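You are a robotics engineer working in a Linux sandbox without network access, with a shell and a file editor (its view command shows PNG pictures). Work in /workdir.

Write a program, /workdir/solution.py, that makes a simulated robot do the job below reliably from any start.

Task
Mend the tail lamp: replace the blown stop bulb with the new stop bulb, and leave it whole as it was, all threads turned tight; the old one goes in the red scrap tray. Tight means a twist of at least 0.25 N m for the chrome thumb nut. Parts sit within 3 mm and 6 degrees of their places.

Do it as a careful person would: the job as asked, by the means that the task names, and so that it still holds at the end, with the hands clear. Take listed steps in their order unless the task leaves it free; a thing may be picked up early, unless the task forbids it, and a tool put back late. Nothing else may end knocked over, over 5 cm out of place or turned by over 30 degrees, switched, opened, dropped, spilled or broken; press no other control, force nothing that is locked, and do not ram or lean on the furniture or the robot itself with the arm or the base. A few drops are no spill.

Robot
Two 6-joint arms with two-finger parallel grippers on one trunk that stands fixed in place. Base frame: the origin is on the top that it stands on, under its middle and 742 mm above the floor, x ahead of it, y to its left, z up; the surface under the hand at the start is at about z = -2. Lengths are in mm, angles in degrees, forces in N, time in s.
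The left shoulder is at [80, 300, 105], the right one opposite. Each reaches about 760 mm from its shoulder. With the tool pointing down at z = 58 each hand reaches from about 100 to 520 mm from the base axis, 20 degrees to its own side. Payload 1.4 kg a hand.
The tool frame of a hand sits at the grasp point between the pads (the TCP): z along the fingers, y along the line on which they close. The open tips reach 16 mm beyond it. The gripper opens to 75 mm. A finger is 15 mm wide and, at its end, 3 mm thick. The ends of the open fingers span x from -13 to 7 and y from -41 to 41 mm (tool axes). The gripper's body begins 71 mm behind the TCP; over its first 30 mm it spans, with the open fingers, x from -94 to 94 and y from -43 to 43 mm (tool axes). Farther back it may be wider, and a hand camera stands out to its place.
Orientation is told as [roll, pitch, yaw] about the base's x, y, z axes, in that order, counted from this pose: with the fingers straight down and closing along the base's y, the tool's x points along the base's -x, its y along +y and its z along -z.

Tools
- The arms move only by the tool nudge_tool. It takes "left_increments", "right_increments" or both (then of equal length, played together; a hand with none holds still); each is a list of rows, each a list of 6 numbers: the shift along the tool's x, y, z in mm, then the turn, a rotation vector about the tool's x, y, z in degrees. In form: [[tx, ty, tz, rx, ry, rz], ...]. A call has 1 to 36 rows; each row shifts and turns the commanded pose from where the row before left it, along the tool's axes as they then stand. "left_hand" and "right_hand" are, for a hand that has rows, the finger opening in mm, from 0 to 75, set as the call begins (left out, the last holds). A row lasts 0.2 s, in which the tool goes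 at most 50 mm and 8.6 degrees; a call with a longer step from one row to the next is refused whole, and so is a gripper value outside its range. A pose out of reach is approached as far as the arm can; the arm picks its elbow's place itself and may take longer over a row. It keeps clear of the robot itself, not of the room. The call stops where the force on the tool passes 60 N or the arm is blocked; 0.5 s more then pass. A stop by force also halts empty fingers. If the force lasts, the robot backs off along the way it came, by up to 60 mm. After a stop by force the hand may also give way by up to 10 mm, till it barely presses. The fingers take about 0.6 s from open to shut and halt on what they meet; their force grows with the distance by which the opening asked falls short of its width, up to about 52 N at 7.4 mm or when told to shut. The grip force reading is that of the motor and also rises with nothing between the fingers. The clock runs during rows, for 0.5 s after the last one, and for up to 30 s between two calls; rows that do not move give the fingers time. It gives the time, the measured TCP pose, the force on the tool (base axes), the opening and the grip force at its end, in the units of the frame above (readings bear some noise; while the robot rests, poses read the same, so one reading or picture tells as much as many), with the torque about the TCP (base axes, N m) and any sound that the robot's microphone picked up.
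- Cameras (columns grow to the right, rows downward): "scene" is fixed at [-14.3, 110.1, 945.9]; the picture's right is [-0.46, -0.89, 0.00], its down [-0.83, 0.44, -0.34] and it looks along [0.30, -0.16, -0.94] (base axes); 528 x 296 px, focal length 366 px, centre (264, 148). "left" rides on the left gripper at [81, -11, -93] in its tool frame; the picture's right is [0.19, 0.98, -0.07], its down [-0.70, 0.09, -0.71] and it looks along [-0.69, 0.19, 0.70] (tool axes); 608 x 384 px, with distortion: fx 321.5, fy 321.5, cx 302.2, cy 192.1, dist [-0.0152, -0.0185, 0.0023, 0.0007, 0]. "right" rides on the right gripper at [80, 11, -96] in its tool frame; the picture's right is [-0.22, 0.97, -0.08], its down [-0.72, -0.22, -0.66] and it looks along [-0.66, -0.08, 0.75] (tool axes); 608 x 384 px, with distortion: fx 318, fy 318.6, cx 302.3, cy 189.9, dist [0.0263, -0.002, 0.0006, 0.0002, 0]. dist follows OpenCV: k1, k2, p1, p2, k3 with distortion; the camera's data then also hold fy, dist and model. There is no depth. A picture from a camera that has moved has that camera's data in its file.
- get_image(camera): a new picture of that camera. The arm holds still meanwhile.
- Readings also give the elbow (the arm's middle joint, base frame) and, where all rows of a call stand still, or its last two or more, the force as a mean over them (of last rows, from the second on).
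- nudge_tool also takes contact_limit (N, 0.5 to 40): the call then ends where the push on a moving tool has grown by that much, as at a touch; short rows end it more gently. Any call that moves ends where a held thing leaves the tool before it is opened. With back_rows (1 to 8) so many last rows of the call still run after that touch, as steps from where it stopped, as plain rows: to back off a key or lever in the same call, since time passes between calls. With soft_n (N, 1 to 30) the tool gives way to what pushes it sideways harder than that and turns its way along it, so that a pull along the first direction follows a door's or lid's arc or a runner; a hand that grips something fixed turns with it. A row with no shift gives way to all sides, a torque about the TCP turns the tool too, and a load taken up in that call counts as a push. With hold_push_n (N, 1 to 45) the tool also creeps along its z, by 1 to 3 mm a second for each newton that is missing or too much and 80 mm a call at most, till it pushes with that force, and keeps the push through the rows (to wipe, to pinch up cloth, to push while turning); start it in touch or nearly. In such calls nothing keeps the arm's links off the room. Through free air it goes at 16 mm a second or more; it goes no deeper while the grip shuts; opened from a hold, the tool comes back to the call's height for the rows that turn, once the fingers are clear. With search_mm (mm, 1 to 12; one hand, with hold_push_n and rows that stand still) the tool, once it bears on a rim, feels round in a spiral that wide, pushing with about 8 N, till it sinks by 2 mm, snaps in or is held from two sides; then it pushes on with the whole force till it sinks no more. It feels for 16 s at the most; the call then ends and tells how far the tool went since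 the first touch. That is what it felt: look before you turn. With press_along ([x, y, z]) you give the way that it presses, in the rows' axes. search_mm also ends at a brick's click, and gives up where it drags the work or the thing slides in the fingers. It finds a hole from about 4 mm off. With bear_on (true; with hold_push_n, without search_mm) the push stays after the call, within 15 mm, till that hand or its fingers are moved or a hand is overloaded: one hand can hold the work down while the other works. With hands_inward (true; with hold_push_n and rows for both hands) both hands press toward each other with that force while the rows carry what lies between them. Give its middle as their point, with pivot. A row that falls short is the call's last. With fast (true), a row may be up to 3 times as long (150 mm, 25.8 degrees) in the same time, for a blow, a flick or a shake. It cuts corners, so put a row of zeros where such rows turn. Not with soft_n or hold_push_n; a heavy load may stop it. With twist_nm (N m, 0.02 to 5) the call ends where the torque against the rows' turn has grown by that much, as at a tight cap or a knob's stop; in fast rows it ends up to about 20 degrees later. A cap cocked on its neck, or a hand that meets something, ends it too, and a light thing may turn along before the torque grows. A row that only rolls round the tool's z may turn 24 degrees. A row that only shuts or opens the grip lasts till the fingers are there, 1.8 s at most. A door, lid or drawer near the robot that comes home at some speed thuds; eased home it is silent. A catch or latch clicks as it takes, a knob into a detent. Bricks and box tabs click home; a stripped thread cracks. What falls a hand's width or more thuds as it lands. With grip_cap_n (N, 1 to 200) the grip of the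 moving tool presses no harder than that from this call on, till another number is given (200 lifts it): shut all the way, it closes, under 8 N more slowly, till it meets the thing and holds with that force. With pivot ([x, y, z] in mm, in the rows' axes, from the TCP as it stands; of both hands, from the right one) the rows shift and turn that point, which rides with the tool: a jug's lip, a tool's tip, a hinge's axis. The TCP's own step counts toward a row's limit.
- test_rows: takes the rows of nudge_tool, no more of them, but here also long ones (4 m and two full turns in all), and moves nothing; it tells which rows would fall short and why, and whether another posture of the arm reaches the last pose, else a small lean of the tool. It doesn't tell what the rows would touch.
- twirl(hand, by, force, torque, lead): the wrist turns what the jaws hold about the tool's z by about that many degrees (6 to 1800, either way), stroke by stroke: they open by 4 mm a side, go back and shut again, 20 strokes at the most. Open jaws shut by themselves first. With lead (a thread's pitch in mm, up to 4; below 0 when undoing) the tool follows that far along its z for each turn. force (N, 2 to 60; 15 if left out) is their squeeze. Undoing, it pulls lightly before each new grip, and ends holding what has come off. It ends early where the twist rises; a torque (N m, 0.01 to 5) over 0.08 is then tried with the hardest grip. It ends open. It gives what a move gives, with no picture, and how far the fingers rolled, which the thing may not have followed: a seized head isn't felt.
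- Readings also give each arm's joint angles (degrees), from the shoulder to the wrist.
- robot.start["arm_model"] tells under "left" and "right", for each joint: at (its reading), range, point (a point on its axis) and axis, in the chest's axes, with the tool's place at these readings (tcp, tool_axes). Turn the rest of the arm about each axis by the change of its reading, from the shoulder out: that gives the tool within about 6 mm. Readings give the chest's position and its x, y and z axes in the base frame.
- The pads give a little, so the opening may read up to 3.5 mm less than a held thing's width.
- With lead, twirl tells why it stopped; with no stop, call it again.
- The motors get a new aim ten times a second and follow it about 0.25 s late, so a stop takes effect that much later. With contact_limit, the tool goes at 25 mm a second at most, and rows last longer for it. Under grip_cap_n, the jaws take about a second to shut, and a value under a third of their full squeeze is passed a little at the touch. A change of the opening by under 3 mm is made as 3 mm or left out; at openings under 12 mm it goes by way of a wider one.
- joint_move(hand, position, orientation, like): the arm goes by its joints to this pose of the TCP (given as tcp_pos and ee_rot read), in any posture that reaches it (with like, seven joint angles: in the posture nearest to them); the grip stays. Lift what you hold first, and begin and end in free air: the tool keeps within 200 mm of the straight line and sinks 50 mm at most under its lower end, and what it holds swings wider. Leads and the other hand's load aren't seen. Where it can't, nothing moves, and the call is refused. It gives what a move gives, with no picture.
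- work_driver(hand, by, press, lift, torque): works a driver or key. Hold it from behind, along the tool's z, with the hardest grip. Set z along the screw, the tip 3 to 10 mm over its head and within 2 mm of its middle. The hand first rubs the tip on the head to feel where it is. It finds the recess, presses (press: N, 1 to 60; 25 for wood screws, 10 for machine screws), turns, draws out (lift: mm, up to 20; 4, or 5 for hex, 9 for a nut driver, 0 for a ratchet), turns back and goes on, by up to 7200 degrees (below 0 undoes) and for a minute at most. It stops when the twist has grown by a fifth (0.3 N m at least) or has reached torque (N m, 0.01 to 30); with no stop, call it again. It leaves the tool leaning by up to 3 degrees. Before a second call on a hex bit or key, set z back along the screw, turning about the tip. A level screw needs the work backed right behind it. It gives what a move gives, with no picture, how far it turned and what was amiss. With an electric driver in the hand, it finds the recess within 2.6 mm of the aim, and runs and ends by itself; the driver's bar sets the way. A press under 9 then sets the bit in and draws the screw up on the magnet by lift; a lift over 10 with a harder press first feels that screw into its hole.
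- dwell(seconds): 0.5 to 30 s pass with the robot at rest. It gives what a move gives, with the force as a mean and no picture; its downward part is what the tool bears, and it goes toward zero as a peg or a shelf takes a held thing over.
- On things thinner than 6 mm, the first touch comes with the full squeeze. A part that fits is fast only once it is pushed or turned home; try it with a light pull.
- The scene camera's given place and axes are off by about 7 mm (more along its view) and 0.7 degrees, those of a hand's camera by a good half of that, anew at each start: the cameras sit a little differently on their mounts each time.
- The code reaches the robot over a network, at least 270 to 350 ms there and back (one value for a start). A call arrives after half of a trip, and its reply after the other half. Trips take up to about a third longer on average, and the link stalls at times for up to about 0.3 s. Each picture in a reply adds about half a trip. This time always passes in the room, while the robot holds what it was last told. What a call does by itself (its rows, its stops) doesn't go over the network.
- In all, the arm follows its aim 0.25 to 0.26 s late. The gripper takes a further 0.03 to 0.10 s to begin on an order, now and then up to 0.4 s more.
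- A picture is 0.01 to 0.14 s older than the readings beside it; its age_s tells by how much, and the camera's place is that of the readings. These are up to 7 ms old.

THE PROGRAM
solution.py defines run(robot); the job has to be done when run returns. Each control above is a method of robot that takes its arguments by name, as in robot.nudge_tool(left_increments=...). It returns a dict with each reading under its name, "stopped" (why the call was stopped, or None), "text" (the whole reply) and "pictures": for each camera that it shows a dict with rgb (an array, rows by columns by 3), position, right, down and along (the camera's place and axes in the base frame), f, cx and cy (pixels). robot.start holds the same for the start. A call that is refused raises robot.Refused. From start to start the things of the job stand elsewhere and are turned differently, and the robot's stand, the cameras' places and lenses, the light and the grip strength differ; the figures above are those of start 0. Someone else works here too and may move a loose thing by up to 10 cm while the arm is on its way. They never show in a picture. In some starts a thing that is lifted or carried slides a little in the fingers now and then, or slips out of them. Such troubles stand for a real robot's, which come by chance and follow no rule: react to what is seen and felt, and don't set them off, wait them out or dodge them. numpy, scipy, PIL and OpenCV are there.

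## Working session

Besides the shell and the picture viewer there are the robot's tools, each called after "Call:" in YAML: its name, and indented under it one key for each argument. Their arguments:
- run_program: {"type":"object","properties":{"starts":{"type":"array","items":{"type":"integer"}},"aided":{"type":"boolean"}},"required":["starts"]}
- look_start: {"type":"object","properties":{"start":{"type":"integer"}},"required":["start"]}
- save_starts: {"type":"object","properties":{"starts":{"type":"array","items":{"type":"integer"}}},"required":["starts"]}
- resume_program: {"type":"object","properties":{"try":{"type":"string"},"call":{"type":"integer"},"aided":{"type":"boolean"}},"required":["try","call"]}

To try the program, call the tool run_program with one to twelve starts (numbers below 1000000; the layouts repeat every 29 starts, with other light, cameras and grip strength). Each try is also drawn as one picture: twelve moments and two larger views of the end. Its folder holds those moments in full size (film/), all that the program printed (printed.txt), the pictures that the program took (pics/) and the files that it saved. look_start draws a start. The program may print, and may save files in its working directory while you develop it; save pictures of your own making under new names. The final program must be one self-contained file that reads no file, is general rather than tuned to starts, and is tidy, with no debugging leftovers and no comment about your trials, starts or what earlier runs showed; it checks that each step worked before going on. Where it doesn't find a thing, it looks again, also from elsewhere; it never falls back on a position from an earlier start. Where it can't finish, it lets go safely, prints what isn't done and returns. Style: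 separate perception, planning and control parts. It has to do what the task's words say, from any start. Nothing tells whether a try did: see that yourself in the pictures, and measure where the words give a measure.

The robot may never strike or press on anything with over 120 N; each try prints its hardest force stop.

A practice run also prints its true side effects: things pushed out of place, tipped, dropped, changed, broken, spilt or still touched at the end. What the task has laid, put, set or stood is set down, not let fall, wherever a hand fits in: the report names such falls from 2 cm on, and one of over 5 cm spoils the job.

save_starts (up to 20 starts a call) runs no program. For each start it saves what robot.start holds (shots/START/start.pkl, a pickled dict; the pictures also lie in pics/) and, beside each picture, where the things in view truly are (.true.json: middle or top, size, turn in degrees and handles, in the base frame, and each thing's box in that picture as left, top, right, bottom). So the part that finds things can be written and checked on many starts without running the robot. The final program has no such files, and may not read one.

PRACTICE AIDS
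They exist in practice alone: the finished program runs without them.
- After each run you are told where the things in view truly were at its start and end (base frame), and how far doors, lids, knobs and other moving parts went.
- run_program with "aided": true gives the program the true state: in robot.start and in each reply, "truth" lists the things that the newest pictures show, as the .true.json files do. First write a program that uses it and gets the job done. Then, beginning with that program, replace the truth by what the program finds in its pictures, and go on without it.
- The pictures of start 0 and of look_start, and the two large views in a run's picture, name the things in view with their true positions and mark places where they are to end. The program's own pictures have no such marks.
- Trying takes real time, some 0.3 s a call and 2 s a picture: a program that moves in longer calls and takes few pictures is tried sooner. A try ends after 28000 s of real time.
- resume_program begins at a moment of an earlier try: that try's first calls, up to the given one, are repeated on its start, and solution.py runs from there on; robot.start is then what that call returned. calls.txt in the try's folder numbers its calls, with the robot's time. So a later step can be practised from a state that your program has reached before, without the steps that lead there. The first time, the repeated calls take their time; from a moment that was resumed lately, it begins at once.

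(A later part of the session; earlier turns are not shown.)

```bash
cd /workdir && cat src/45_view.py
```

```text
# ======================================================================
# Perception: finding things
# ======================================================================

class View:
    """A picture with its camera's pose on the bench.

    robot is the robot's bulk in the camera's axes, and joints are those of the arm that bears the camera.
    """

    def __init__(self, name, picture, camera, robot=Shape(), joints=None):
        self.name, self.picture, self.camera, self.robot, self.joints = name, picture, camera, robot, joints
        self.shows_load = False
        self.hsv = cv2.cvtColor(cv2.GaussianBlur(picture.rgb, (0, 0), 0.8), cv2.COLOR_RGB2HSV)
        self.pallor = self.hsv[..., 2] * (1 - self.hsv[..., 1])
        reach = 3 if name == "scene" else 5
        even = cv2.medianBlur(picture.rgb, reach)
        self.tint = -np.diff(np.log(cv2.GaussianBlur(even, (0, 0), reach / 5) + 4), axis=2)

    def pixels(self, points):
        return self.picture.project(apply(inverse(self.camera), points))

    def shows(self, points):
        return self.picture.shows(apply(inverse(self.camera), points))

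    def read(self, image, points):
        """The values of an image where the points show, and zero outside it."""
        pixels = (self.pixels(points) + 0.5).astype(int).clip(0, self.picture.size - 1)
        return image[pixels[..., 1], pixels[..., 0]] * self.shows(points)

    def ground(self, pixels, height=0.0):
        """Where the rays through the pixels come down to that height."""
        rays, eye = self.picture.rays(pixels) @ self.camera[:3, :3].T, self.camera[:3, 3]
        return eye + rays * (height - eye[2]) / np.minimum(rays[:, 2:], -0.02)

    def uncovered(self, things, step=4):
        """An image that is zero where the robot or these things show, and one elsewhere."""
        pixels = np.stack(np.meshgrid(*(np.arange(step / 2 - 0.5, n, step) for n in self.picture.size)), -1)
        hidden = (self.robot.at(self.camera) + things).hides(self.ground(pixels.reshape(-1, 2)), self.camera[:3, 3])
        free = cv2.erode(1 - hidden.reshape(pixels.shape[:2]).astype(np.float32), np.ones((3, 3)))
        return cv2.resize(free, tuple(self.picture.size))

    def coloured(self, hue, spread, saturation):
        return ((1 - ramp(np.abs(wrap(self.hsv[..., 0] - hue)), spread, spread + 5))
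                * ramp(self.hsv[..., 1], saturation - 0.08, saturation + 0.08))

    def fit(self, shape, guess, spread, others=Shape(), tries=4):
        """Fits a shape near a pose on the bench; the result's pose is on the bench too."""
        back = inverse(self.camera)
        spread = np.diag(spread) if np.ndim(spread) == 1 else spread
        fit = Fit(self.picture, shape, back @ guess, spread, self.robot + others.at(back), tries)
        fit.pose = self.camera @ fit.place
        return fit


def find_lamp(view):
    """The pose of the whole lamp, from an amber patch with a red one beside it, or None."""
    bright = view.hsv[..., 2] / np.median(view.hsv[..., 2])
    amber = view.coloured(31, 12, 0.64) * ramp(bright, 0.9, 1.3)
    red = view.coloured(357, 17, 0.56)
    top = lattice(np.linspace(-30, 30, 5), (-16, 0, 16), [Housing.PLATE_TOP + 28])
    spots = lattice(range(60, 520, 5), range(-420, 420, 5), [0])
    shares = view.read(amber, spots[:, None] + np.vstack([ring(r, top[0, 2], corners=8) for r in (8, 18)])).mean(1)
    spots = spots[np.argsort(-shares)[:250]]
    guesses = []
    for yaw in range(0, 360, 6):
        near, far = (spots[:, None] + apply(turn(Z, yaw), top + x * X) for x in (0, 2 * Housing.SOCKET_X))
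        scores = view.read(amber, near).mean(1) * view.read(red, far).mean(1)
        guesses += [(score, flat_pose(*spot, yaw) @ shift(Housing.SOCKET_X, 0, -5))
                    for score, spot in zip(scores, spots) if score > 0.25]
    if not guesses:
        return None
    best = max(score for score, _ in guesses)
    mean = np.mean([guess for score, guess in guesses if score > 0.85 * best], axis=0)
    fit = view.fit(Lamp(np.eye(4)).shape(), flat_pose(*mean[:3, 3], heading(mean[:3, 0])), [6, 6, 15, 1, 1, 4])
    if fit.match < 0.3:
        return None
    middle = view.ground(view.pixels(apply(fit.pose, 60 * Z)), 55)[0]
    return flat_pose(middle[0], middle[1], -5, heading(fit.pose[:3, 0]))


class BenchColour:
    """The tint of the bare bench in one camera."""

    def __init__(self, views, things):
        points = lattice(range(80, 360, 8), range(-480, 480, 8), [0])
        tints = np.vstack([np.stack([view.read(view.tint[..., k], points) for k in (0, 1)], 1)
                           [view.read(view.uncovered(things), points) > 0.99] for view in views])
        self.mean, self.weight = np.median(tints, axis=0), np.eye(2) / 0.04 ** 2
        for _ in range(4):
            usual = tints[self._oddness(tints) < 2.6]
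            self.mean = usual.mean(0)
            values, axes = np.linalg.eigh(np.cov(usual.T))
            self.weight = axes / (values + np.square([0.005, 0.025])) @ axes.T

    def _oddness(self, tints):
        return np.sqrt(((tints - self.mean) @ self.weight * (tints - self.mean)).sum(-1))

    def bare(self, view):
        """An image that is one where the bare bench shows."""
        return 1 - ramp(self._oddness(view.tint), 2.7, 4.3)

    def covered(self, view):
        """An image that is true where something shows that is no mere shadow."""
        return self._oddness(view.tint) > 7


class Search:
    """Looks for one loose thing in one view, by its colour and its figure against the bench."""

    def __init__(self, view, thing, bare, others):
        """bare is the image of the bare bench, others the bulk of the other things."""
        self.view, self.thing, self.others = view, thing, others
        self.valid = view.uncovered(others)
        self.like, self.bare = self.valid * thing.colour(view) * (1 - bare), self.valid * bare
        self.inside, self.around = thing.size * thing.INSIDE, thing.size * thing.AROUND

    def scores(self, place, offsets=np.zeros((1, 3))):
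        """From 0 to 1: how well it would match at that pose, moved by each of the offsets."""
        inside, around = (offsets[:, None] + apply(place, points) for points in (self.inside, self.around))
        like, seen = (self.view.read(image, inside).mean(1) for image in (self.like, self.valid))
        bare, rim = (self.view.read(image, around).mean(1) for image in (self.bare, self.valid))
        return ((like / (seen + 0.03) * (bare + 0.02) / (rim + 0.05)) ** 2 * ramp(seen, 0.15, 0.5)
                * self.thing.likeness(self.view, place, offsets))

    def candidates(self, middle, radius):
        """Rough poses within radius of a point, the best first, each with its score."""
        rest = self.thing.lying()
        spots = np.mgrid[-radius:radius:3.0, -radius:radius:3.0, 0:1].reshape(3, -1).T
        spots = spots[np.linalg.norm(spots, axis=1) < radius] + [middle[0], middle[1], 0]
        heart = spots + apply(rest, self.inside[0]) * Z
        spots = spots[(self.view.read(self.like, heart) > 0.6) & (spots[:, 0] > 20)]
        if np.ptp(self.inside[:, 1]) < 25:
            spots = spots[self.view.read(self.valid - self.bare, spots[:, None] + ring(30, 10)).mean(1) < 0.55]
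        spots = spots[np.random.default_rng(0).permutation(len(spots))[:1200]]
        rests = [turn(Z, yaw) @ rest for yaw in range(0, 360, self.thing.YAW_STEP)]
        offsets = np.array([spots - apply(place, self.inside[0]) * (X + Y) for place in rests])
        scores = np.array([self.scores(place, some) for place, some in zip(rests, offsets)])
        found = []
        while len(found) < 3 and scores.max(initial=0) > 0.25:
            best = np.unravel_index(scores.argmax(), scores.shape)
            near = np.linalg.norm(offsets - offsets[best], axis=2) < 40
            yaws = wrap((np.arange(len(rests)) - best[0]) * self.thing.YAW_STEP)[:, None] + 0 * scores
            top = near & (np.abs(yaws) < 35) & (scores > 0.93 * scores[best])
            found.append((flat_pose(*offsets[top].mean(0), yaws[top].mean()) @ rests[best[0]], scores[best]))
            scores[near] = 0
        return found

    def confirm(self, guess):
        """Its exact pose near a guess, or None if it isn't there."""
        if len(self.thing.design.edges):
            spread = spread_about(inverse(pose(guess[:3, :3])), [3, 3, 1.5, 0.3, 0.3, min(self.thing.YAW_STEP, 8)])
            fit = self.view.fit(self.thing.shape, guess, spread[:, :5 if self.thing.YAW_STEP == 360 else 6], self.others)
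            if not fit.sure:
                return None
            guess = fit.pose
        return guess if self.scores(guess)[0] > 0.3 else None

    def find(self, middle, radius):
        found = sorted(self.candidates(middle, radius), key=lambda c: distance(c[0], shift(*middle)) / 600 - c[1])
        poses = (self.confirm(guess) for guess, _ in found)
        return next((place for place in poses if place is not None), None)


class Clutter:
    """How high unknown things stand on the bench, carved out by the rays that reach the bare bench."""

    CELL, CORNER, CELLS = 10.0, np.array([0.0, -720, 0]), (70, 145, 32)
    UNSEEN_HEIGHT, LEAFLET_SLOPE = 60.0, 1.4

    def __init__(self, views, colours, known):
        """known is the bulk of the things that are kept track of one by one."""
        self.points = self.CORNER + self.CELL * np.moveaxis(np.indices(self.CELLS), 0, -1)
        free, blocked = np.zeros((2, *self.CELLS))
        for view in views:
            bare = cv2.blur(colours[view.name].bare(view), (3, 3))
            verdicts = view.read(view.uncovered(known) * (2 * bare - 1), self.points)
            free, blocked = free + (verdicts > 0.7), blocked + (verdicts < -0.5) * (0.5 if view.name == "scene" else 1)
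        solid = (np.cumsum(free, axis=2) == 0) & (blocked > 0)
        self.heights = (solid * (self.points[..., 2] + self.CELL)).max(2)
        self.bare = free[..., 0] > 0
        self.heights[~self.bare & (blocked[..., 0] < 2)] = self.UNSEEN_HEIGHT
        self.leaflet = self._lean_leaflet()
        floor = self.points[:, :, 0].reshape(-1, 3)
        covered = known.hides(floor + Z, 1e5 * Z).reshape(self.CELLS[:2])
        beside = ndimage.binary_dilation(covered, iterations=6) & (blocked[..., 0] < 2)
        self.heights[beside | ndimage.binary_dilation(covered, iterations=1)] = 0
        self.field = self.CELL * (ndimage.distance_transform_edt(self.points[..., 2] >= self.heights[..., None]) - 0.5)
        self.elbow_room = self.CELL * ndimage.distance_transform_edt(self.bare)

    def _lean_leaflet(self):
        """Takes the longest straight foot of anything tall for that of the leaflet, which leans away.

        Sets the heights behind it to its slope, and returns its bulk.
        """
        floor = self.points[:, :, 0]
        foot = floor[ndimage.binary_dilation(self.bare) & ~self.bare & (np.linalg.norm(floor, axis=2) < 620)
                     & ndimage.binary_dilation(self.heights > 200, iterations=2)]
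        lines = [(np.abs((foot - point) @ turn(Z, yaw)[:3, 0]) < 7, yaw)
                 for yaw in range(-70, 71, 2) for point in foot[::3] if point @ turn(Z, yaw)[:3, 0] > 200]
        on_line, yaw = max(lines, key=lambda line: line[0].sum(), default=(np.zeros(0), 0))
        if on_line.sum() < 15:
            return Shape()
        frame = flat_pose(*foot[on_line].mean(0), yaw)
        left, right = np.percentile(apply(inverse(frame), foot[on_line])[:, 1], [2, 98])
        behind, along, _ = np.moveaxis(apply(inverse(frame), floor), -1, 0)
        covered = (along > left - 60) & (along < right + 60) & (behind > -5)
        slope = self.LEAFLET_SLOPE * behind + 10
        self.heights[covered] = np.minimum(self.heights, slope)[covered]
        covered &= (along > left) & (along < right) & (behind > 5)
        self.heights[covered], self.bare[covered] = slope[covered], False
        return Shape.solid(lattice([0, 200], [left, right], [0]), lattice([200], [left, right], [280])).at(frame).blank()

    def look_up(self, table, points):
        where = np.moveaxis((points - self.CORNER) / self.CELL, -1, 0)[:table.ndim]
        return ndimage.map_coordinates(table, where, order=1, mode="nearest")

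    def add(self, middle, radius, height=30.0):
        """Notes that something has turned up there."""
        away = np.linalg.norm((self.points - middle)[..., :2], axis=-1) - radius
        self.field = np.minimum(self.field, np.maximum(away, self.points[..., 2] - height))
        self.elbow_room = np.minimum(self.elbow_room, away[..., 0])

    def distance(self, points):
        return self.look_up(self.field, points)

    def room(self, points):
        """How far the bench was seen bare all round the points."""
        return self.look_up(self.elbow_room, points)
```

```bash
cd /workdir && cat mk.sh dev/hook.py dev/all.py dev/t.sh; cat dev/o.py | head -50; cat dev/ed.py
```

```text
# mk.sh [stop] [resume-run:step] [extra file]   -> dev build ; mk.sh final -> clean build
cd /workdir
if [ "$1" = final ]; then cat src/*.py > solution.py; exit; fi
cat src/*.py dev/rec.py dev/hook.py > solution.py
R=None; if [ -n "$2" ]; then R="'/workdir/runs/${2%:*}/step${2#*:}.pkl'"; grep "^STEP ${2#*:} " runs/${2%:*}/trace.txt; fi
echo "STOP=${1:-99}; RESUME=$R; EXTRA=None" >> solution.py
if [ -n "$3" ]; then cat dev/$3.py >> solution.py; fi
python3 -c "import solution"
import io as _io, traceback as _tb, os as _os
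class _P(_pk.Pickler):
    def persistent_id(s,o):
        if isinstance(o,type) and globals().get(o.__name__) is o: return o.__name__
        if isinstance(o,Link): return '@link'
        if isinstance(o,View): return '@none'
class _U(_pk.Unpickler):
    def persistent_load(s,n): return s.link if n=='@link' else None if n=='@none' else globals()[n]
def _p(T): return None if T is None else f'{T[:3,3].round(1)} tilt {angle_between(T[:3,2],Z):.1f} yaw {heading(T[:3,0]):.1f}'
def _wrap(cls,name,after=None,before=None):
    f=getattr(cls,name)
    def g(*a,**k):
        if before: before(*a,**k)
        t=_time.process_time(); r=f(*a,**k); _G['dt']=_time.process_time()-t
        if after: after(r,*a,**k)
        return r
    setattr(cls,name,g)
_G={}
_TN={'nut':'chrome thumb nut','surround':'chrome lamp surround','red lens':'red tail lens','amber lens':'amber tail lens','blown':'blown stop bulb','new':'new stop bulb','tray':'red scrap tray'}
def _truth(thing,T):
    rec=_G['rec']; G=_G.get('G')
    if G is None or T is None: return ''
    n=next(v for k,v in _TN.items() if k in thing.name); b=thing.boxes; c=apply(T,(b[:,0].min(0)+b[:,1].max(0))/2+(Z if 'bulb' in n else 0))
    L=[(c-apply(G,t['centre']),t) for t in rec.things().get(n,[])]
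    if not L: return ''
    d,t=min(L,key=lambda x:np.linalg.norm(x[0])); return f" ERR {d.round(1)} ttilt {t['tilt']}"
def _fit(r,f,pic,shape,guess,spread,screen=Shape(),tries=4):
    t=Trace(pic,shape,f.place,screen); dump('fit',dict(n=getattr(pic,'n',0),px=t.pixels.astype(np.float32),match=f.match),{'pictures':{}}); _G['fit']=f; _G.setdefault('fits',[]).append((round(float(f.match),2),f.count)); del _G['fits'][:-3]
_wrap(Fit,'__init__',_fit)
_wrap(Link,'picture',lambda r,s,c:setattr(r,'n',_G['rec'].n))
_m=lambda:f"m{_G['fit'].match:.2f}/{_G['fit'].count}"
_wrap(Bench,'sight',lambda r,b,v:say('sight',v.picture.n,v.name,_m(),'play',r,'size',round(b.calibration.size*260,1),'z',b.calibration.stand[2,3].round(1)))
_wrap(Bench,'follow_load',lambda r,b,p,v,o:say('inhand',p.name,_G['fits'][-2:],step_between(_G['ih'],p.in_hand),_truth(p,v.camera@inverse(b.calibration.mounts[v.name])@p.in_hand)),lambda b,p,v,o:_G.update(ih=p.in_hand))
_wrap(Bench,'height_in_seat',lambda r,b,p,v,h:say('inseat',p.name,v.picture.n,_m(),'NO' if r is None else '',step_between(p.seat,_G['fit'].pose),_truth(p,_G['fit'].pose)))
_wrap(Bench,'leads',lambda r,b,t,v:say('leads',t.name,[p[:2].round().tolist() for p in r[:5]],round(_G['dt'],1)))
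_wrap(Search,'confirm',lambda r,s,g,*a,**k:say('confirm',s.thing.name,s.view.picture.n,_m(),'score',s.scores(g if r is None else r)[0].round(2),'NO '+_p(g) if r is None else _p(r),'' if r is None else (r-g)[:3,3].round(1),_truth(s.thing,r)))
_wrap(Planner,'carry',lambda r,s,p,g,*a,**k:say('carry',p.name,r.side,round(r.cost,1),'direct' if r.goals is g else 'RELAY',_p(r.start@r.grasp@FINGERS_DOWN),round(_G['dt'],1),'s'))
_wrap(Planner,'stroke',lambda r,s,n:say('stroke',r.side,r.yaws[[0,-1]],_p(r.tool(0,0)@FINGERS_DOWN)))
_wrap(Worker,'hover',lambda r,s,a,g:say('hover',a.load.name,_p(r[0]),'q',a.joints.round()))
_wrap(Worker,'release',before=lambda s,a,*x,**k:say('release',a.load.name,_p(a.pose@a.load.in_hand),'vs seat',((a.pose@a.load.in_hand)-a.load.seat)[:3,3]))
_wrap(Arm,'settle',lambda r,a,g,*x,**k:say('  settled',step_between(a.pose,g)))
_wrap(Arm,'ease',before=lambda a:a.load and say('ease at',_rel(a),a.reading('force')))
_rel=lambda a:np.r_[apply(a.pose@a.load.in_hand,a.load.tip)-apply(a.load.seat,a.load.tip),angle_between((a.pose@a.load.in_hand)[:3,2],Z),wrap(heading((a.pose@a.load.in_hand)[:3,0])-heading(a.load.seat[:3,0]),180)*(a.load.SPAN>0)]
for _n in ('feel_round','bear_down','dip'): _wrap(Arm,_n,lambda r,a,*x,_n=_n,**k:say(_n,_G['rec'].n-_G['n0'],'calls',_rel(a),a.reading('force')),lambda *x,**k:_G.update(n0=_G['rec'].n))
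_wrap(Arm,'tug',lambda r,a:say('  tug',r))
def _tr(s,*a):
    Exception.__init__(s,*a); say('TROUBLE',_G['rec'].n,*a)
    if 'not to be found' in a[0] or _G['rec'].n>1500: raise SystemError('dev stop')
Trouble.__init__=_tr
def run(robot):
    import gzip
    rec=_G['rec']=Rec(robot); skip=0
    if RESUME:
        u=_U(gzip.open(RESUME)); u.link=Link(rec); job,skip,rec.n,_G['G']=u.load(); job.views=[]
    else: job=Repair(rec)
    plain=Repair.steps
    def steps(s):
        for k,(name,action) in enumerate(plain(s)):
            if k<skip: continue
            if k==1 and not RESUME and robot.start.get('truth'):
                T={t['name']:t for t in robot.start['truth']}; t=T['chrome lamp surround']; N=[np.array(x['centre']) for x in robot.start['truth'] if 'nut' in x['name']]
                yaw=t['yaw']+(wrap(heading(N[1]-N[0])-t['yaw'],180) if len(N)>1 else 0)
                _G['G']=s.bench.lamp.housing.pose@inverse(flat_pose(*t['centre'][:2],t['centre'][2]-57.2*t['size'][0]/260,yaw)); say('true size',t['size'])
            if k:
                with gzip.open(f'step{k}.pkl','wb',1) as f: _P(f).dump((s,k,rec.n,_G.get('G')))
            say('STEP',k,name,'call',rec.n,'t',s.link.readings['time_s'],'cpu',round(_time.process_time()))
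            if k>=STOP: return
            yield name,action
    Repair.steps=steps
    try: EXTRA(job) if EXTRA else job.run()
    except Exception: say(_tb.format_exc()); raise
    say('END',rec.n)
from lg import *
import glob,json,sys,time
exec(''.join(open(f).read() for f in sorted(glob.glob('/workdir/src/*.py'))))
def rpose(d,s): return pose(Rotation.from_euler('xyz',d[s+'_ee_rot'],degrees=True).as_matrix(),d[s+'_tcp_pos'])@FINGERS_DOWN
import gzip
class _U(pickle.Unpickler):
    def persistent_load(s,n): return None if n[0]=='@' else globals()[n]
def state(run,k): return _U(gzip.open(f'/workdir/runs/{run}/step{k}.pkl')).load()[0]
@functools.lru_cache(None)
def pics(run):
    rd={}; out={}
    for n,kw,d in load(run):
        rd={**rd,**d}
        if n=='get_image': out[d['n']]=(kw['camera'],d['pictures'][kw['camera']],rd)
    return out
def getview(run,n,bench):
    c,p,rd=pics(run)[n]; p=Picture(dict(p,rgb=cv2.imdecode(np.frombuffer(p['png'],np.uint8),1)[...,::-1])); q={s:Linkage(s).joints_for(rpose(rd,s)) for s in SIDES}
    v=bench.scene_view(p,q) if c=='scene' else bench.hand_view(c,p,q,rd[c+'_gripper_width'],None); v.rd=rd; return v
_s=open('/workdir/dev/sf.py').read(); exec(_s[_s.index('def draw'):_s.index("exec(open('/workdir/src/30")]); exec(_s[_s.index('def scan'):_s.index('def tagged')])
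# t.sh run [from-step] : high-level trace
awk -v s="${2:-0}" '/^STEP/{on=($2>=s)} on' /workdir/runs/$1/trace.txt | grep -v '^  settled' | grep -v '^  #[^>]*$' | cut -c1-${3:-200}
from lg import *
import sys
# o.py run cols scale WxH n[:fitindex,..|-][@x,y] ...   overlays of fits on picture after call n (crop centred on last shown fit)
L=load(sys.argv[1]); cols=int(sys.argv[2]); sc=float(sys.argv[3]); W,H=map(int,sys.argv[4].split('x')); P={}; F={}
for n,kw,d in L:
    if n=='fit': F.setdefault(kw['n'],[]).append(kw)
    elif n=='get_image': P[d['n']]=list(d['pictures'].values())[0]['png']
out=[]
for s in sys.argv[5:]:
    s,*c=s.split('@'); n,*k=s.split(':'); n=int(n); im=cv2.imdecode(np.frombuffer(P[n],np.uint8),1); im=cv2.resize((255*(im/255)**.8).astype(np.uint8),None,fx=sc,fy=sc,interpolation=cv2.INTER_CUBIC if sc>1 else cv2.INTER_AREA)
    fs=F.get(n,[]); fs=fs if not k else [] if k[0]=='-' else [fs[int(i)] for i in k[0].split(',')]
    for f,col in zip(fs[::-1],[(0,255,0),(255,0,255),(0,255,255),(255,255,0)]*5):
        for p in f['px']: cv2.circle(im,tuple(int(v) for v in ((p+.5)*sc-.5)*16),14,col,-1,cv2.LINE_AA,4)
    m=np.array(list(map(float,c[0].split(','))))*sc if c else (fs[-1]['px'].min(0)+fs[-1]['px'].max(0))/2*sc if fs and len(fs[-1]['px']) and W<im.shape[1] else np.array(im.shape[1::-1])/2
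    im=cv2.getRectSubPix(im,(W,H),(float(m[0]),float(m[1]))); cv2.putText(im,s,(3,14),0,.45,(0,255,255),1); out.append(im)
while len(out)%cols: out.append(out[0]*0)
cv2.imwrite('/workdir/dev/m.png',np.vstack([np.hstack(out[i:i+cols]) for i in range(0,len(out),cols)]))
import glob
def rep(old,new,count=1):
    hits=[f for f in glob.glob('/workdir/src/*.py')+['/workdir/dev/hook.py'] if old in open(f).read()]
    assert len(hits)==1,(hits,old[:80]); s=open(hits[0]).read(); assert count==0 or s.count(old)==count,(s.count(old),old[:80]); open(hits[0],'w').write(s.replace(old,new))
def between(a,b,new):
    "replace from the start of a up to (not including) b"
    hits=[f for f in glob.glob('/workdir/src/*.py') if a in open(f).read()]
    assert len(hits)==1,(hits,a); s=open(hits[0]).read(); assert s.count(a)==1,a; i=s.index(a); j=s.index(b,i+len(a)) if b else len(s); open(hits[0],'w').write(s[:i]+new+s[j:])
```

```bash
cd /workdir && cat dev/x4.py; cat dev/pl.py; for s in 0 1 2 3; do echo == $s; grep -E "TROUBLE|^STEP" runs/018_start$s/trace.txt | cut -c1-170; done
```

```text
def EXTRA(j):
    import re
    for side,sg in (('left',1),):
        a=j.arms[side]; P0=a.read_pose
        for brg in (20,60):
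          for z in (25,90,160):
            for rel,pitch in ((0,0),(0,25),(90,0),(180,0),(180,-30)):
                u=turn(Z,sg*brg)[:3,0]; yaw=wrap(sg*brg+180+rel*sg)
                T=lambda r:flat_pose(*(u*r)[:2],z,yaw)@turn(Y,pitch)@FINGERS_DOWN
                mid=flat_pose(300,150*sg,100,yaw/2)@FINGERS_DOWN
                ps=[P0,mid]+[T(r) for r in range(230,30,-6)]
                r=j.link.call('test_rows',**{side+'_increments':[step_between(x,y).round(3).tolist() for x,y in zip(ps,ps[1:])]})
                m=re.search(r'row (\d+): ([^;]*)',r['text']); n=int(m[1]) if m else None
                say('XX',brg,z,rel,pitch,None if n is None else 230-6*(n-2),m and m[2][-25:])
import glob,json,sys,time
exec(''.join(open(f).read() for f in sorted(glob.glob('/workdir/src/*.py'))))
def fake(s,yaw):
    T={}
    for f in glob.glob(f'/workdir/shots/{s}/pics/*.true.json')+glob.glob(f'/workdir/shots/{s+29}/pics/*.true.json'):
        for t in json.load(open(f))['things']: T.setdefault(t['name'],t)
    t=T['chrome lamp surround']; mounts={k:pose(origin=(80,y,-95)) for k,y in (('right',11),('left',-11))}
    b=Bench(mounts,flat_pose(*t['centre'][:2],-3,t['yaw'])); b.lamp.resize(t['size'][0]/260)
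    t=T['red scrap tray']; b.tray.pose=flat_pose(*t['centre'][:2],0,t['yaw'])
    c=T['new stop bulb']['centre'] if 'new stop bulb' in T else (300,-100); b.lamp.new_bulb.pose=flat_pose(*c[:2],0,yaw)@shift(10)@b.lamp.new_bulb.lying()
    C=b.clutter=Clutter.__new__(Clutter); C.points=C.CORNER+C.CELL*np.moveaxis(np.indices(C.CELLS),0,-1); F=C.points[:,:,0]; H=np.zeros(F.shape[:2])
    for n,t in T.items():
        if 'centre' not in t: continue
        p=apply(inverse(flat_pose(*t['centre'][:2],0,t['yaw'])),F); m=(abs(p[...,0])<t['size'][0]/2+5)&(abs(p[...,1])<t['size'][1]/2+5)
        if 'leaflet' in n: H[m]=((p[...,1]+t['size'][1]/2)*1.4+10)[m]
        elif any(k in n for k in ('block','tub','aerosol','tape')): H[m]=t['foot_top_z'][1]+15
    C.field=10*(ndimage.distance_transform_edt(C.points[...,2]>=H[...,None])-.5); C.elbow_room=10*ndimage.distance_transform_edt(H==0)
    j=Repair.__new__(Repair); j.bench=b; j.planner=Planner(b); return j
for s in map(int,sys.argv[1:]) if len(sys.argv)>1 else range(29):
    t0=time.time(); out=[s]
    try:
        j=fake(s,0); P=j.planner; L=j.bench.lamp
        for n in L.nuts[::-1]:
            sp=j.spots_for(n); st=P.stroke(n); c,g=P.destination(st.side,n,st.grasp,sp); n.pose,n.seated=g,False
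            out.append(f'{st.side[0]}{np.ptp(st.yaws):.0f}p{angle_between(st.grasp[:3,2],-Z):.0f}/{c:.0f}')
        for p in (L.surround,L.lens):
            sp=j.spots_for(p); c=P.carry(p,sp,False); g=P.destination(c.side,p,c.grasp,sp)[1]; out.append(f'{p.name[:3]} {c.side[0]}{c.cost:.0f}p{angle_between(c.grasp[:3,2],-Z):.0f} d{distance(g,p.seat):.0f}')
            p.in_hand=inverse(c.grasp); q=[P.linkage(c.side).joints_for(raised(x@c.grasp,p.RISE)) for x in (c.start,g)]; out.append(len(P.route(c.side,*q,p.width,p))); p.in_hand=None; p.pose,p.seated=g,False
        b=L.old_bulb; tray=j.bench.tray
        goals=[(shift(*tray.pose[:2,3],tray.FLOOR)@turn(Z,yaw)@shift(8)@st,c) for st,c in b.settings() for yaw in range(0,360,20)]
        c=P.carry(b,goals,False); g=P.destination(c.side,b,c.grasp,c.goals)[1]; out.append(f"old {c.side[0]}{c.cost:.0f}{'' if c.goals is goals else 'RELAY'} s{angle_between(c.grasp[:3,2],-Z):.0f} lean{angle_between(g[:3,2],Z):.0f} new"); b.pose,b.seated=None,False
        b=L.new_bulb; p0=b.pose; goals=[(p,0.) for p in b.alike(b.seat)]
        for yaw in range(0,360,60):
            b.pose=shift(*apply(p0,-10*Z)[:2])@turn(Z,yaw)@shift(10)@b.lying()
            try: c=P.carry(b,goals,True); out.append(f"{c.side[0]}{c.cost:.0f}{'' if c.goals is goals else 'R'}")
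            except Trouble: out.append('FAIL')
    except Trouble as e: out.append(f'TROUBLE {e}')
    print(*out,f'{time.time()-t0:.0f}s',flush=True)
== 0
STEP 0 find the lamp, the tray and the new bulb call 0 t 0.0 cpu 2
STEP 1 take off the nut at the amber end call 39 t 143.3 cpu 77
STEP 2 take off the nut at the red end call 126 t 448.4 cpu 96
STEP 3 take off the surround call 196 t 668.3 cpu 110
STEP 4 take off the red lens call 215 t 717.5 cpu 122
STEP 5 scrap the blown bulb call 237 t 766.8 cpu 132
STEP 6 put in the new bulb call 264 t 823.6 cpu 141
TROUBLE 302 something is in the fingers' way
TROUBLE 311 something is in the fingers' way
TROUBLE 323 something is in the fingers' way
TROUBLE 332 something is in the fingers' way
TROUBLE 342 something is in the fingers' way
== 1
STEP 0 find the lamp, the tray and the new bulb call 0 t 0.0 cpu 2
STEP 1 take off the nut at the amber end call 41 t 144.2 cpu 78
STEP 2 take off the nut at the red end call 109 t 388.4 cpu 96
STEP 3 take off the surround call 192 t 655.4 cpu 114
STEP 4 take off the red lens call 211 t 706.0 cpu 130
TROUBLE 223 the hand has no free way
TROUBLE 223 the hand has no free way
STEP 5 scrap the blown bulb call 235 t 769.0 cpu 145
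STEP 6 put in the new bulb call 262 t 827.5 cpu 158
TROUBLE 274 something is in the fingers' way
TROUBLE 285 something is in the fingers' way
TROUBLE 296 something is in the fingers' way
TROUBLE 310 something is in the fingers' way
TROUBLE 321 something is in the fingers' way
== 2
STEP 0 find the lamp, the tray and the new bulb call 0 t 0.0 cpu 2
STEP 1 take off the nut at the amber end call 37 t 138.4 cpu 75
STEP 2 take off the nut at the red end call 120 t 415.0 cpu 88
STEP 3 take off the surround call 191 t 650.7 cpu 101
STEP 4 take off the red lens call 211 t 695.9 cpu 112
STEP 5 scrap the blown bulb call 231 t 741.0 cpu 122
STEP 6 put in the new bulb call 255 t 792.9 cpu 131
TROUBLE 257 the hand has no free way
TROUBLE 259 the hand has no free way
TROUBLE 261 the hand has no free way
TROUBLE 263 the hand has no free way
TROUBLE 265 the hand has no free way
== 3
STEP 0 find the lamp, the tray and the new bulb call 0 t 0.0 cpu 2
STEP 1 take off the nut at the amber end call 33 t 117.1 cpu 57
STEP 2 take off the nut at the red end call 168 t 425.7 cpu 71
STEP 3 take off the surround call 237 t 653.6 cpu 82
STEP 4 take off the red lens call 259 t 702.8 cpu 93
STEP 5 scrap the blown bulb call 281 t 749.7 cpu 102
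STEP 6 put in the new bulb call 303 t 798.5 cpu 112
TROUBLE 372 the new bulb does not go into its seat
STEP 7 put back the red lens call 434 t 1066.0 cpu 147
STEP 8 put back the surround call 467 t 1128.1 cpu 157
TROUBLE 485 the surround does not come loose
STEP 9 put back the nut at the red end call 509 t 1222.0 cpu 180
STEP 10 put back the nut at the amber end call 681 t 1699.9 cpu 207
STEP 11 draw the hands back call 878 t 2124.5 cpu 226
```

```bash
cd /workdir && sh dev/t.sh 018_start0 6 170 | head -40; echo ======; sh dev/t.sh 018_start1 4 170 | head -16;  echo ======; sh dev/t.sh 018_start1 6 220 | head -16; echo =====; sh dev/t.sh 018_start2 6 170 | head -12
```

```text
STEP 6 put in the new bulb call 264 t 823.6 cpu 141
sight 268 right m0.46/338 play [-0.87  0.4   0.21  0.4   0.02 -0.05] size 253.2 z 3.1
confirm new bulb 268 m0.75/60 score 0.76 [388.5 -65.9  12.6] tilt 81.0 yaw -141.9 [-2.6 -1.   1. ]  ERR [0.4 0.  0.6] ttilt 81
carry new bulb right 38.5 RELAY [387.3 -66.9  19.4] tilt 13.0 yaw 38.2 5.4 s
sight 270 right m0.65/42 play [0. 0. 0. 0. 0. 0.] size 253.2 z 3.1
confirm new bulb 270 m0.78/74 score 0.88 [387.4 -66.3  13.8] tilt 81.0 yaw -142.8 [-1.1 -0.3  1.1]  ERR [-0.6 -0.4  1.7] ttilt 81
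sight 282 right m0.65/42 play [0. 0. 0. 0. 0. 0.] size 253.2 z 3.1
inhand new bulb [(0.8, 58), (0.79, 59)] [-0.51  0.02  0.01 -1.38 -0.99 -0.  ]  ERR [-1.3 -0.6  2. ] ttilt 80
sight 286 right m0.48/407 play [ 0.22 -0.27 -0.19  0.1   0.1  -0.2 ] size 253.2 z 3.0
inhand new bulb [(0.66, 62), (0.71, 56)] [-0.21 -0.05  0.2   0.75 -0.46  0.  ]  ERR [ 1.8 -2.2  1.7] ttilt 81
hover new bulb [ 410.  -170.    11.6] tilt 81.0 yaw -82.4 q [ 19.  21.  94.  61.  75. -77.]
  #289 nudge contact_limit=4 right=12 t=884.1 [ 405.7 -173.7   16.9] [  0.7 -16.5  97.2] [-0.3  0.5  1. ] w 21.8 20.3 >> stopped in row 9 (right hand): the force on the t
release new bulb [ 409.8 -169.2   13.8] tilt 81.3 yaw -82.3 vs seat [122.35 -39.31 -49.94]
sight 292 right m0.50/358 play [-0.13 -0.49 -0.62  0.37  0.22 -0.33] size 253.2 z 2.9
confirm new bulb 292 m0.66/75 score 0.89 [ 407.7 -168.4   14. ] tilt 81.0 yaw -82.2 [-2.3  1.6  2.4]  ERR [ 1.9 -0.8  2. ] ttilt 80
carry new bulb right 16.8 direct [ 408.  -171.1   20.4] tilt 23.0 yaw -82.2 0.1 s
sight 296 right m0.53/255 play [-0.05  0.84 -0.83 -0.25 -0.14 -0.06] size 253.2 z 2.7
confirm new bulb 296 m0.71/79 score 0.88 [ 407.5 -168.2   13.3] tilt 81.0 yaw -84.4 [-0.2  0.2 -0.7]  ERR [ 2.1 -0.6  1.2] ttilt 80
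TROUBLE 302 something is in the fingers' way
sight 304 right m0.74/87 play [ 0.23 -0.31  0.36  0.01  0.23  0.27] size 253.1 z 2.8
confirm new bulb 304 m0.73/68 score 0.89 [ 406.8 -168.    12.2] tilt 81.0 yaw -83.9 [-1.9 -1.9  0.6]  ERR [ 1.3 -0.4  0.2] ttilt 80
carry new bulb right 17.2 direct [ 407.1 -170.7   18.7] tilt 23.0 yaw -83.9 0.1 s
sight 306 right m0.54/254 play [ 0.61  0.39 -0.56 -0.28 -0.02 -0.16] size 253.2 z 2.8
confirm new bulb 306 m0.67/82 score 0.88 [ 407.6 -168.6   13. ] tilt 81.0 yaw -84.4 [ 0.8 -0.6  0.7]  ERR [ 2.3 -1.   0.9] ttilt 80
TROUBLE 311 something is in the fingers' way
sight 313 right m0.68/80 play [ 0.07 -0.25  0.33 -0.01  0.25  0.25] size 253.1 z 2.8
confirm new bulb 313 m0.74/70 score 0.89 [ 406.8 -167.9   12.2] tilt 81.0 yaw -83.6 [-1.3 -2.5  0.6]  ERR [ 1.3 -0.3  0.2] ttilt 80
carry new bulb right 17.3 direct [ 407.1 -170.6   18.6] tilt 23.0 yaw -83.6 0.0 s
sight 317 right m0.52/263 play [-0.14  0.5  -0.53 -0.28 -0.11 -0.07] size 253.2 z 2.8
confirm new bulb 317 m0.67/78 score 0.88 [ 407.5 -168.4   12.8] tilt 81.0 yaw -84.4 [ 0.7 -0.6  0.6]  ERR [ 2.1 -0.8  0.8] ttilt 80
TROUBLE 323 something is in the fingers' way
sight 325 right m0.74/103 play [ 0.24  0.13  0.25 -0.03  0.24  0.28] size 253.1 z 2.8
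confirm new bulb 325 m0.71/69 score 0.86 [ 406.8 -167.8   12.3] tilt 81.0 yaw -83.9 [-2.  -1.6  0.7]  ERR [ 1.3 -0.2  0.3] ttilt 80
carry new bulb right 17.2 direct [ 407.  -170.5   18.7] tilt 23.0 yaw -83.9 0.0 s
sight 327 right m0.53/266 play [ 0.97 -0.14 -0.32 -0.27  0.01 -0.16] size 253.2 z 3.0
confirm new bulb 327 m0.70/79 score 0.87 [ 407.7 -168.7   13.1] tilt 81.0 yaw -84.7 [ 0.9 -0.9  0.8]  ERR [ 2.3 -1.1  1.1] ttilt 80
  #330 nudge contact_limit=10 right=8 t=987.4 [ 400.1 -174.6   24.6] [ -1.8  24.4 -84.8] [-1.6  1.   1.5] w 36.0 0.2 >> stopped in row 8 (right hand): the force on the to
TROUBLE 332 something is in the fingers' way
sight 334 right m0.67/67 play [ 0.21 -0.19  0.31  0.01  0.2   0.1 ] size 253.2 z 3.0
confirm new bulb 334 m0.71/71 score 0.82 [ 406.8 -167.9   12.3] tilt 81.0 yaw -83.6 [-1.3 -2.1  0.7]  ERR [ 1.3 -0.3  0.3] ttilt 80
======
STEP 4 take off the red lens call 211 t 706.0 cpu 130
carry red lens left 11.4 direct [195.6  66.2  76.8] tilt 0.0 yaw -97.2 2.7 s
sight 214 left m0.59/400 play [-0.37 -0.47  0.04 -0.14  0.18  0.18] size 266.0 z 0.3
sight 223 left m0.59/182 play [ 0.09  0.45  0.06 -0.1  -0.02  0.  ] size 266.0 z 0.3
inhand red lens [(0.63, 169), (0.63, 169)] [-0.74  0.62  0.06  0.14  0.59 -0.16]  ERR [0.6 0.4 0.5] ttilt 0
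TROUBLE 223 the hand has no free way
TROUBLE 223 the hand has no free way
sight 227 left m0.00/0 play [0. 0. 0. 0. 0. 0.] size 266.0 z 0.3
inhand red lens [(0.64, 175), (0.66, 170)] [ 0.66 -0.15 -8.43  0.61 -0.65 -0.32]  ERR [ 0.5 -0.   1.1] ttilt 1
hover red lens [360. 380.   0.] tilt 0.0 yaw 112.8 q [-27.   7. 109.  59.  89.  88.]
  #230 nudge contact_limit=4 left=14 t=760.0 [362.7 402.5  35.8] [ -4.5   2.  116.1] [-2.4 -1.  -1.1] w 44.6 16.6 >> stopped in row 9 (left hand): the force on the tool c
release red lens [358.6 377.7   1.1] tilt 0.7 yaw 112.9 vs seat [163.04 311.48 -49.61]
sight 233 left m0.00/0 play [0. 0. 0. 0. 0. 0.] size 266.0 z 0.3
confirm red lens 233 m0.62/185 score 0.04 NO [360. 380.   0.] tilt 0.0 yaw 112.8  
sight 235 left m0.00/0 play [0. 0. 0. 0. 0. 0.] size 266.0 z 0.3
confirm red lens 235 m0.55/140 score 0.36 [3.595e+02 3.761e+02 1.000e-01] tilt 0.1 yaw -67.5 [-0.1 -1.8  0.1]  ERR [ 0.8 -0.9  1. ] ttilt 0
======
STEP 6 put in the new bulb call 262 t 827.5 cpu 158
sight 266 left m0.46/393 play [ 1.02  0.14  0.67  0.2  -0.07 -0.24] size 266.1 z 0.2
confirm new bulb 266 m0.69/71 score 0.83 [131.9 117.5  11.1] tilt 81.0 yaw -115.0 [ 0.1 -2.6 -1.1]  ERR [-0.3 -1.3 -0.9] ttilt 81
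carry new bulb left 21.0 direct [130.7 115.1  17.5] tilt 23.0 yaw -115.0 0.1 s
sight 270 left m0.53/512 play [-0.03 -1.48 -0.97 -0.    0.4  -0.16] size 266.0 z -0.1
confirm new bulb 270 m0.70/86 score 0.72 [130.9 117.9  12.1] tilt 80.9 yaw -114.7 [-0.9  0.4  1. ]  ERR [-1.3 -0.8  0.1] ttilt 81
  #272 nudge contact_limit=10 left=6 t=855.1 [109.2 116.9  32.4] [   1.2   17.1 -110.7] [-1.   0.   1.2] w 36.4 0.1 >> left hand out of reach, approached as far as the arm can: row 3 (row 3: the arm would meet the robot'
  #273 nudge contact_limit=10 left=4 t=856.2 [109.2 116.8  31.7] [   1.2   17.1 -110.7] [-0.5  1.9  1. ] w 36.4 0.0 >> left hand out of reach, approached as far as the arm can: row 1 (row 1: the arm would meet the robot'
TROUBLE 274 something is in the fingers' way
sight 278 left m0.47/387 play [ 1.16  0.13  0.57  0.17 -0.03 -0.11] size 265.8 z 0.0
confirm new bulb 278 m0.72/70 score 0.81 [131.8 117.6  11.3] tilt 81.0 yaw -115.1 [ 0.9 -1.9 -0.9]  ERR [-0.4 -1.2 -0.7] ttilt 81
carry new bulb left 20.9 direct [130.6 115.1  17.7] tilt 23.0 yaw -115.1 0.0 s
sight 281 left m0.51/494 play [ 0.41 -0.55 -0.52  0.2   0.26 -0.4 ] size 265.8 z -0.1
confirm new bulb 281 m0.74/85 score 0.7 [131.  117.9  11.8] tilt 80.9 yaw -114.9 [-0.7  0.3  0.6]  ERR [-1.2 -0.9 -0.1] ttilt 81
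  #283 nudge contact_limit=10 left=6 t=880.5 [107.5 115.6  32.2] [   1.6   17.1 -111.5] [0.4 0.9 1.3] w 37.1 0.0 >> left hand out of reach, approached as far as the arm can: row 4 (row 4: the arm would meet the robot's b
  #284 nudge contact_limit=10 left=4 t=881.5 [107.5 115.6  32.2] [   1.6   17.1 -111.5] [-0.6 -0.5  0.8] w 37.1 0.0 >> left hand out of reach, approached as far as the arm can: row 1 (row 1: the arm would meet the robot'
=====
STEP 6 put in the new bulb call 255 t 792.9 cpu 131
sight 257 left m0.59/567 play [-0.36  1.14 -0.59  0.4  -0.01 -0.06] size 255.4 z 4.2
confirm new bulb 257 m0.72/72 score 0.89 [332.5 165.1  12.5] tilt 81.0 yaw 43.6 [-0.6  1.1  0.8]  ERR [ 0.6 -0.4  1. ] ttilt 81
carry new bulb left 19.8 direct [334.5 167.   19. ] tilt 23.0 yaw 43.6 0.1 s
TROUBLE 257 the hand has no free way
sight 259 left m0.60/558 play [ 0.03  0.81 -0.5   0.34  0.05  0.03] size 255.4 z 4.3
confirm new bulb 259 m0.72/72 score 0.89 [333.3 165.4  11.8] tilt 81.0 yaw 43.8 [0.  1.  0.1]  ERR [ 1.4 -0.2  0.3] ttilt 81
carry new bulb left 20.0 direct [335.3 167.3  18.2] tilt 23.0 yaw 43.7 0.0 s
TROUBLE 259 the hand has no free way
sight 261 left m0.60/557 play [ 0.39 -0.03 -0.71  0.32  0.04  0.1 ] size 255.4 z 4.4
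confirm new bulb 261 m0.73/74 score 0.89 [332.7 165.2  12.4] tilt 81.0 yaw 43.5 [-0.5  1.   0.7]  ERR [ 0.7 -0.3  0.9] ttilt 81
carry new bulb left 19.8 direct [334.6 167.1  18.8] tilt 23.0 yaw 43.5 0.0 s
```

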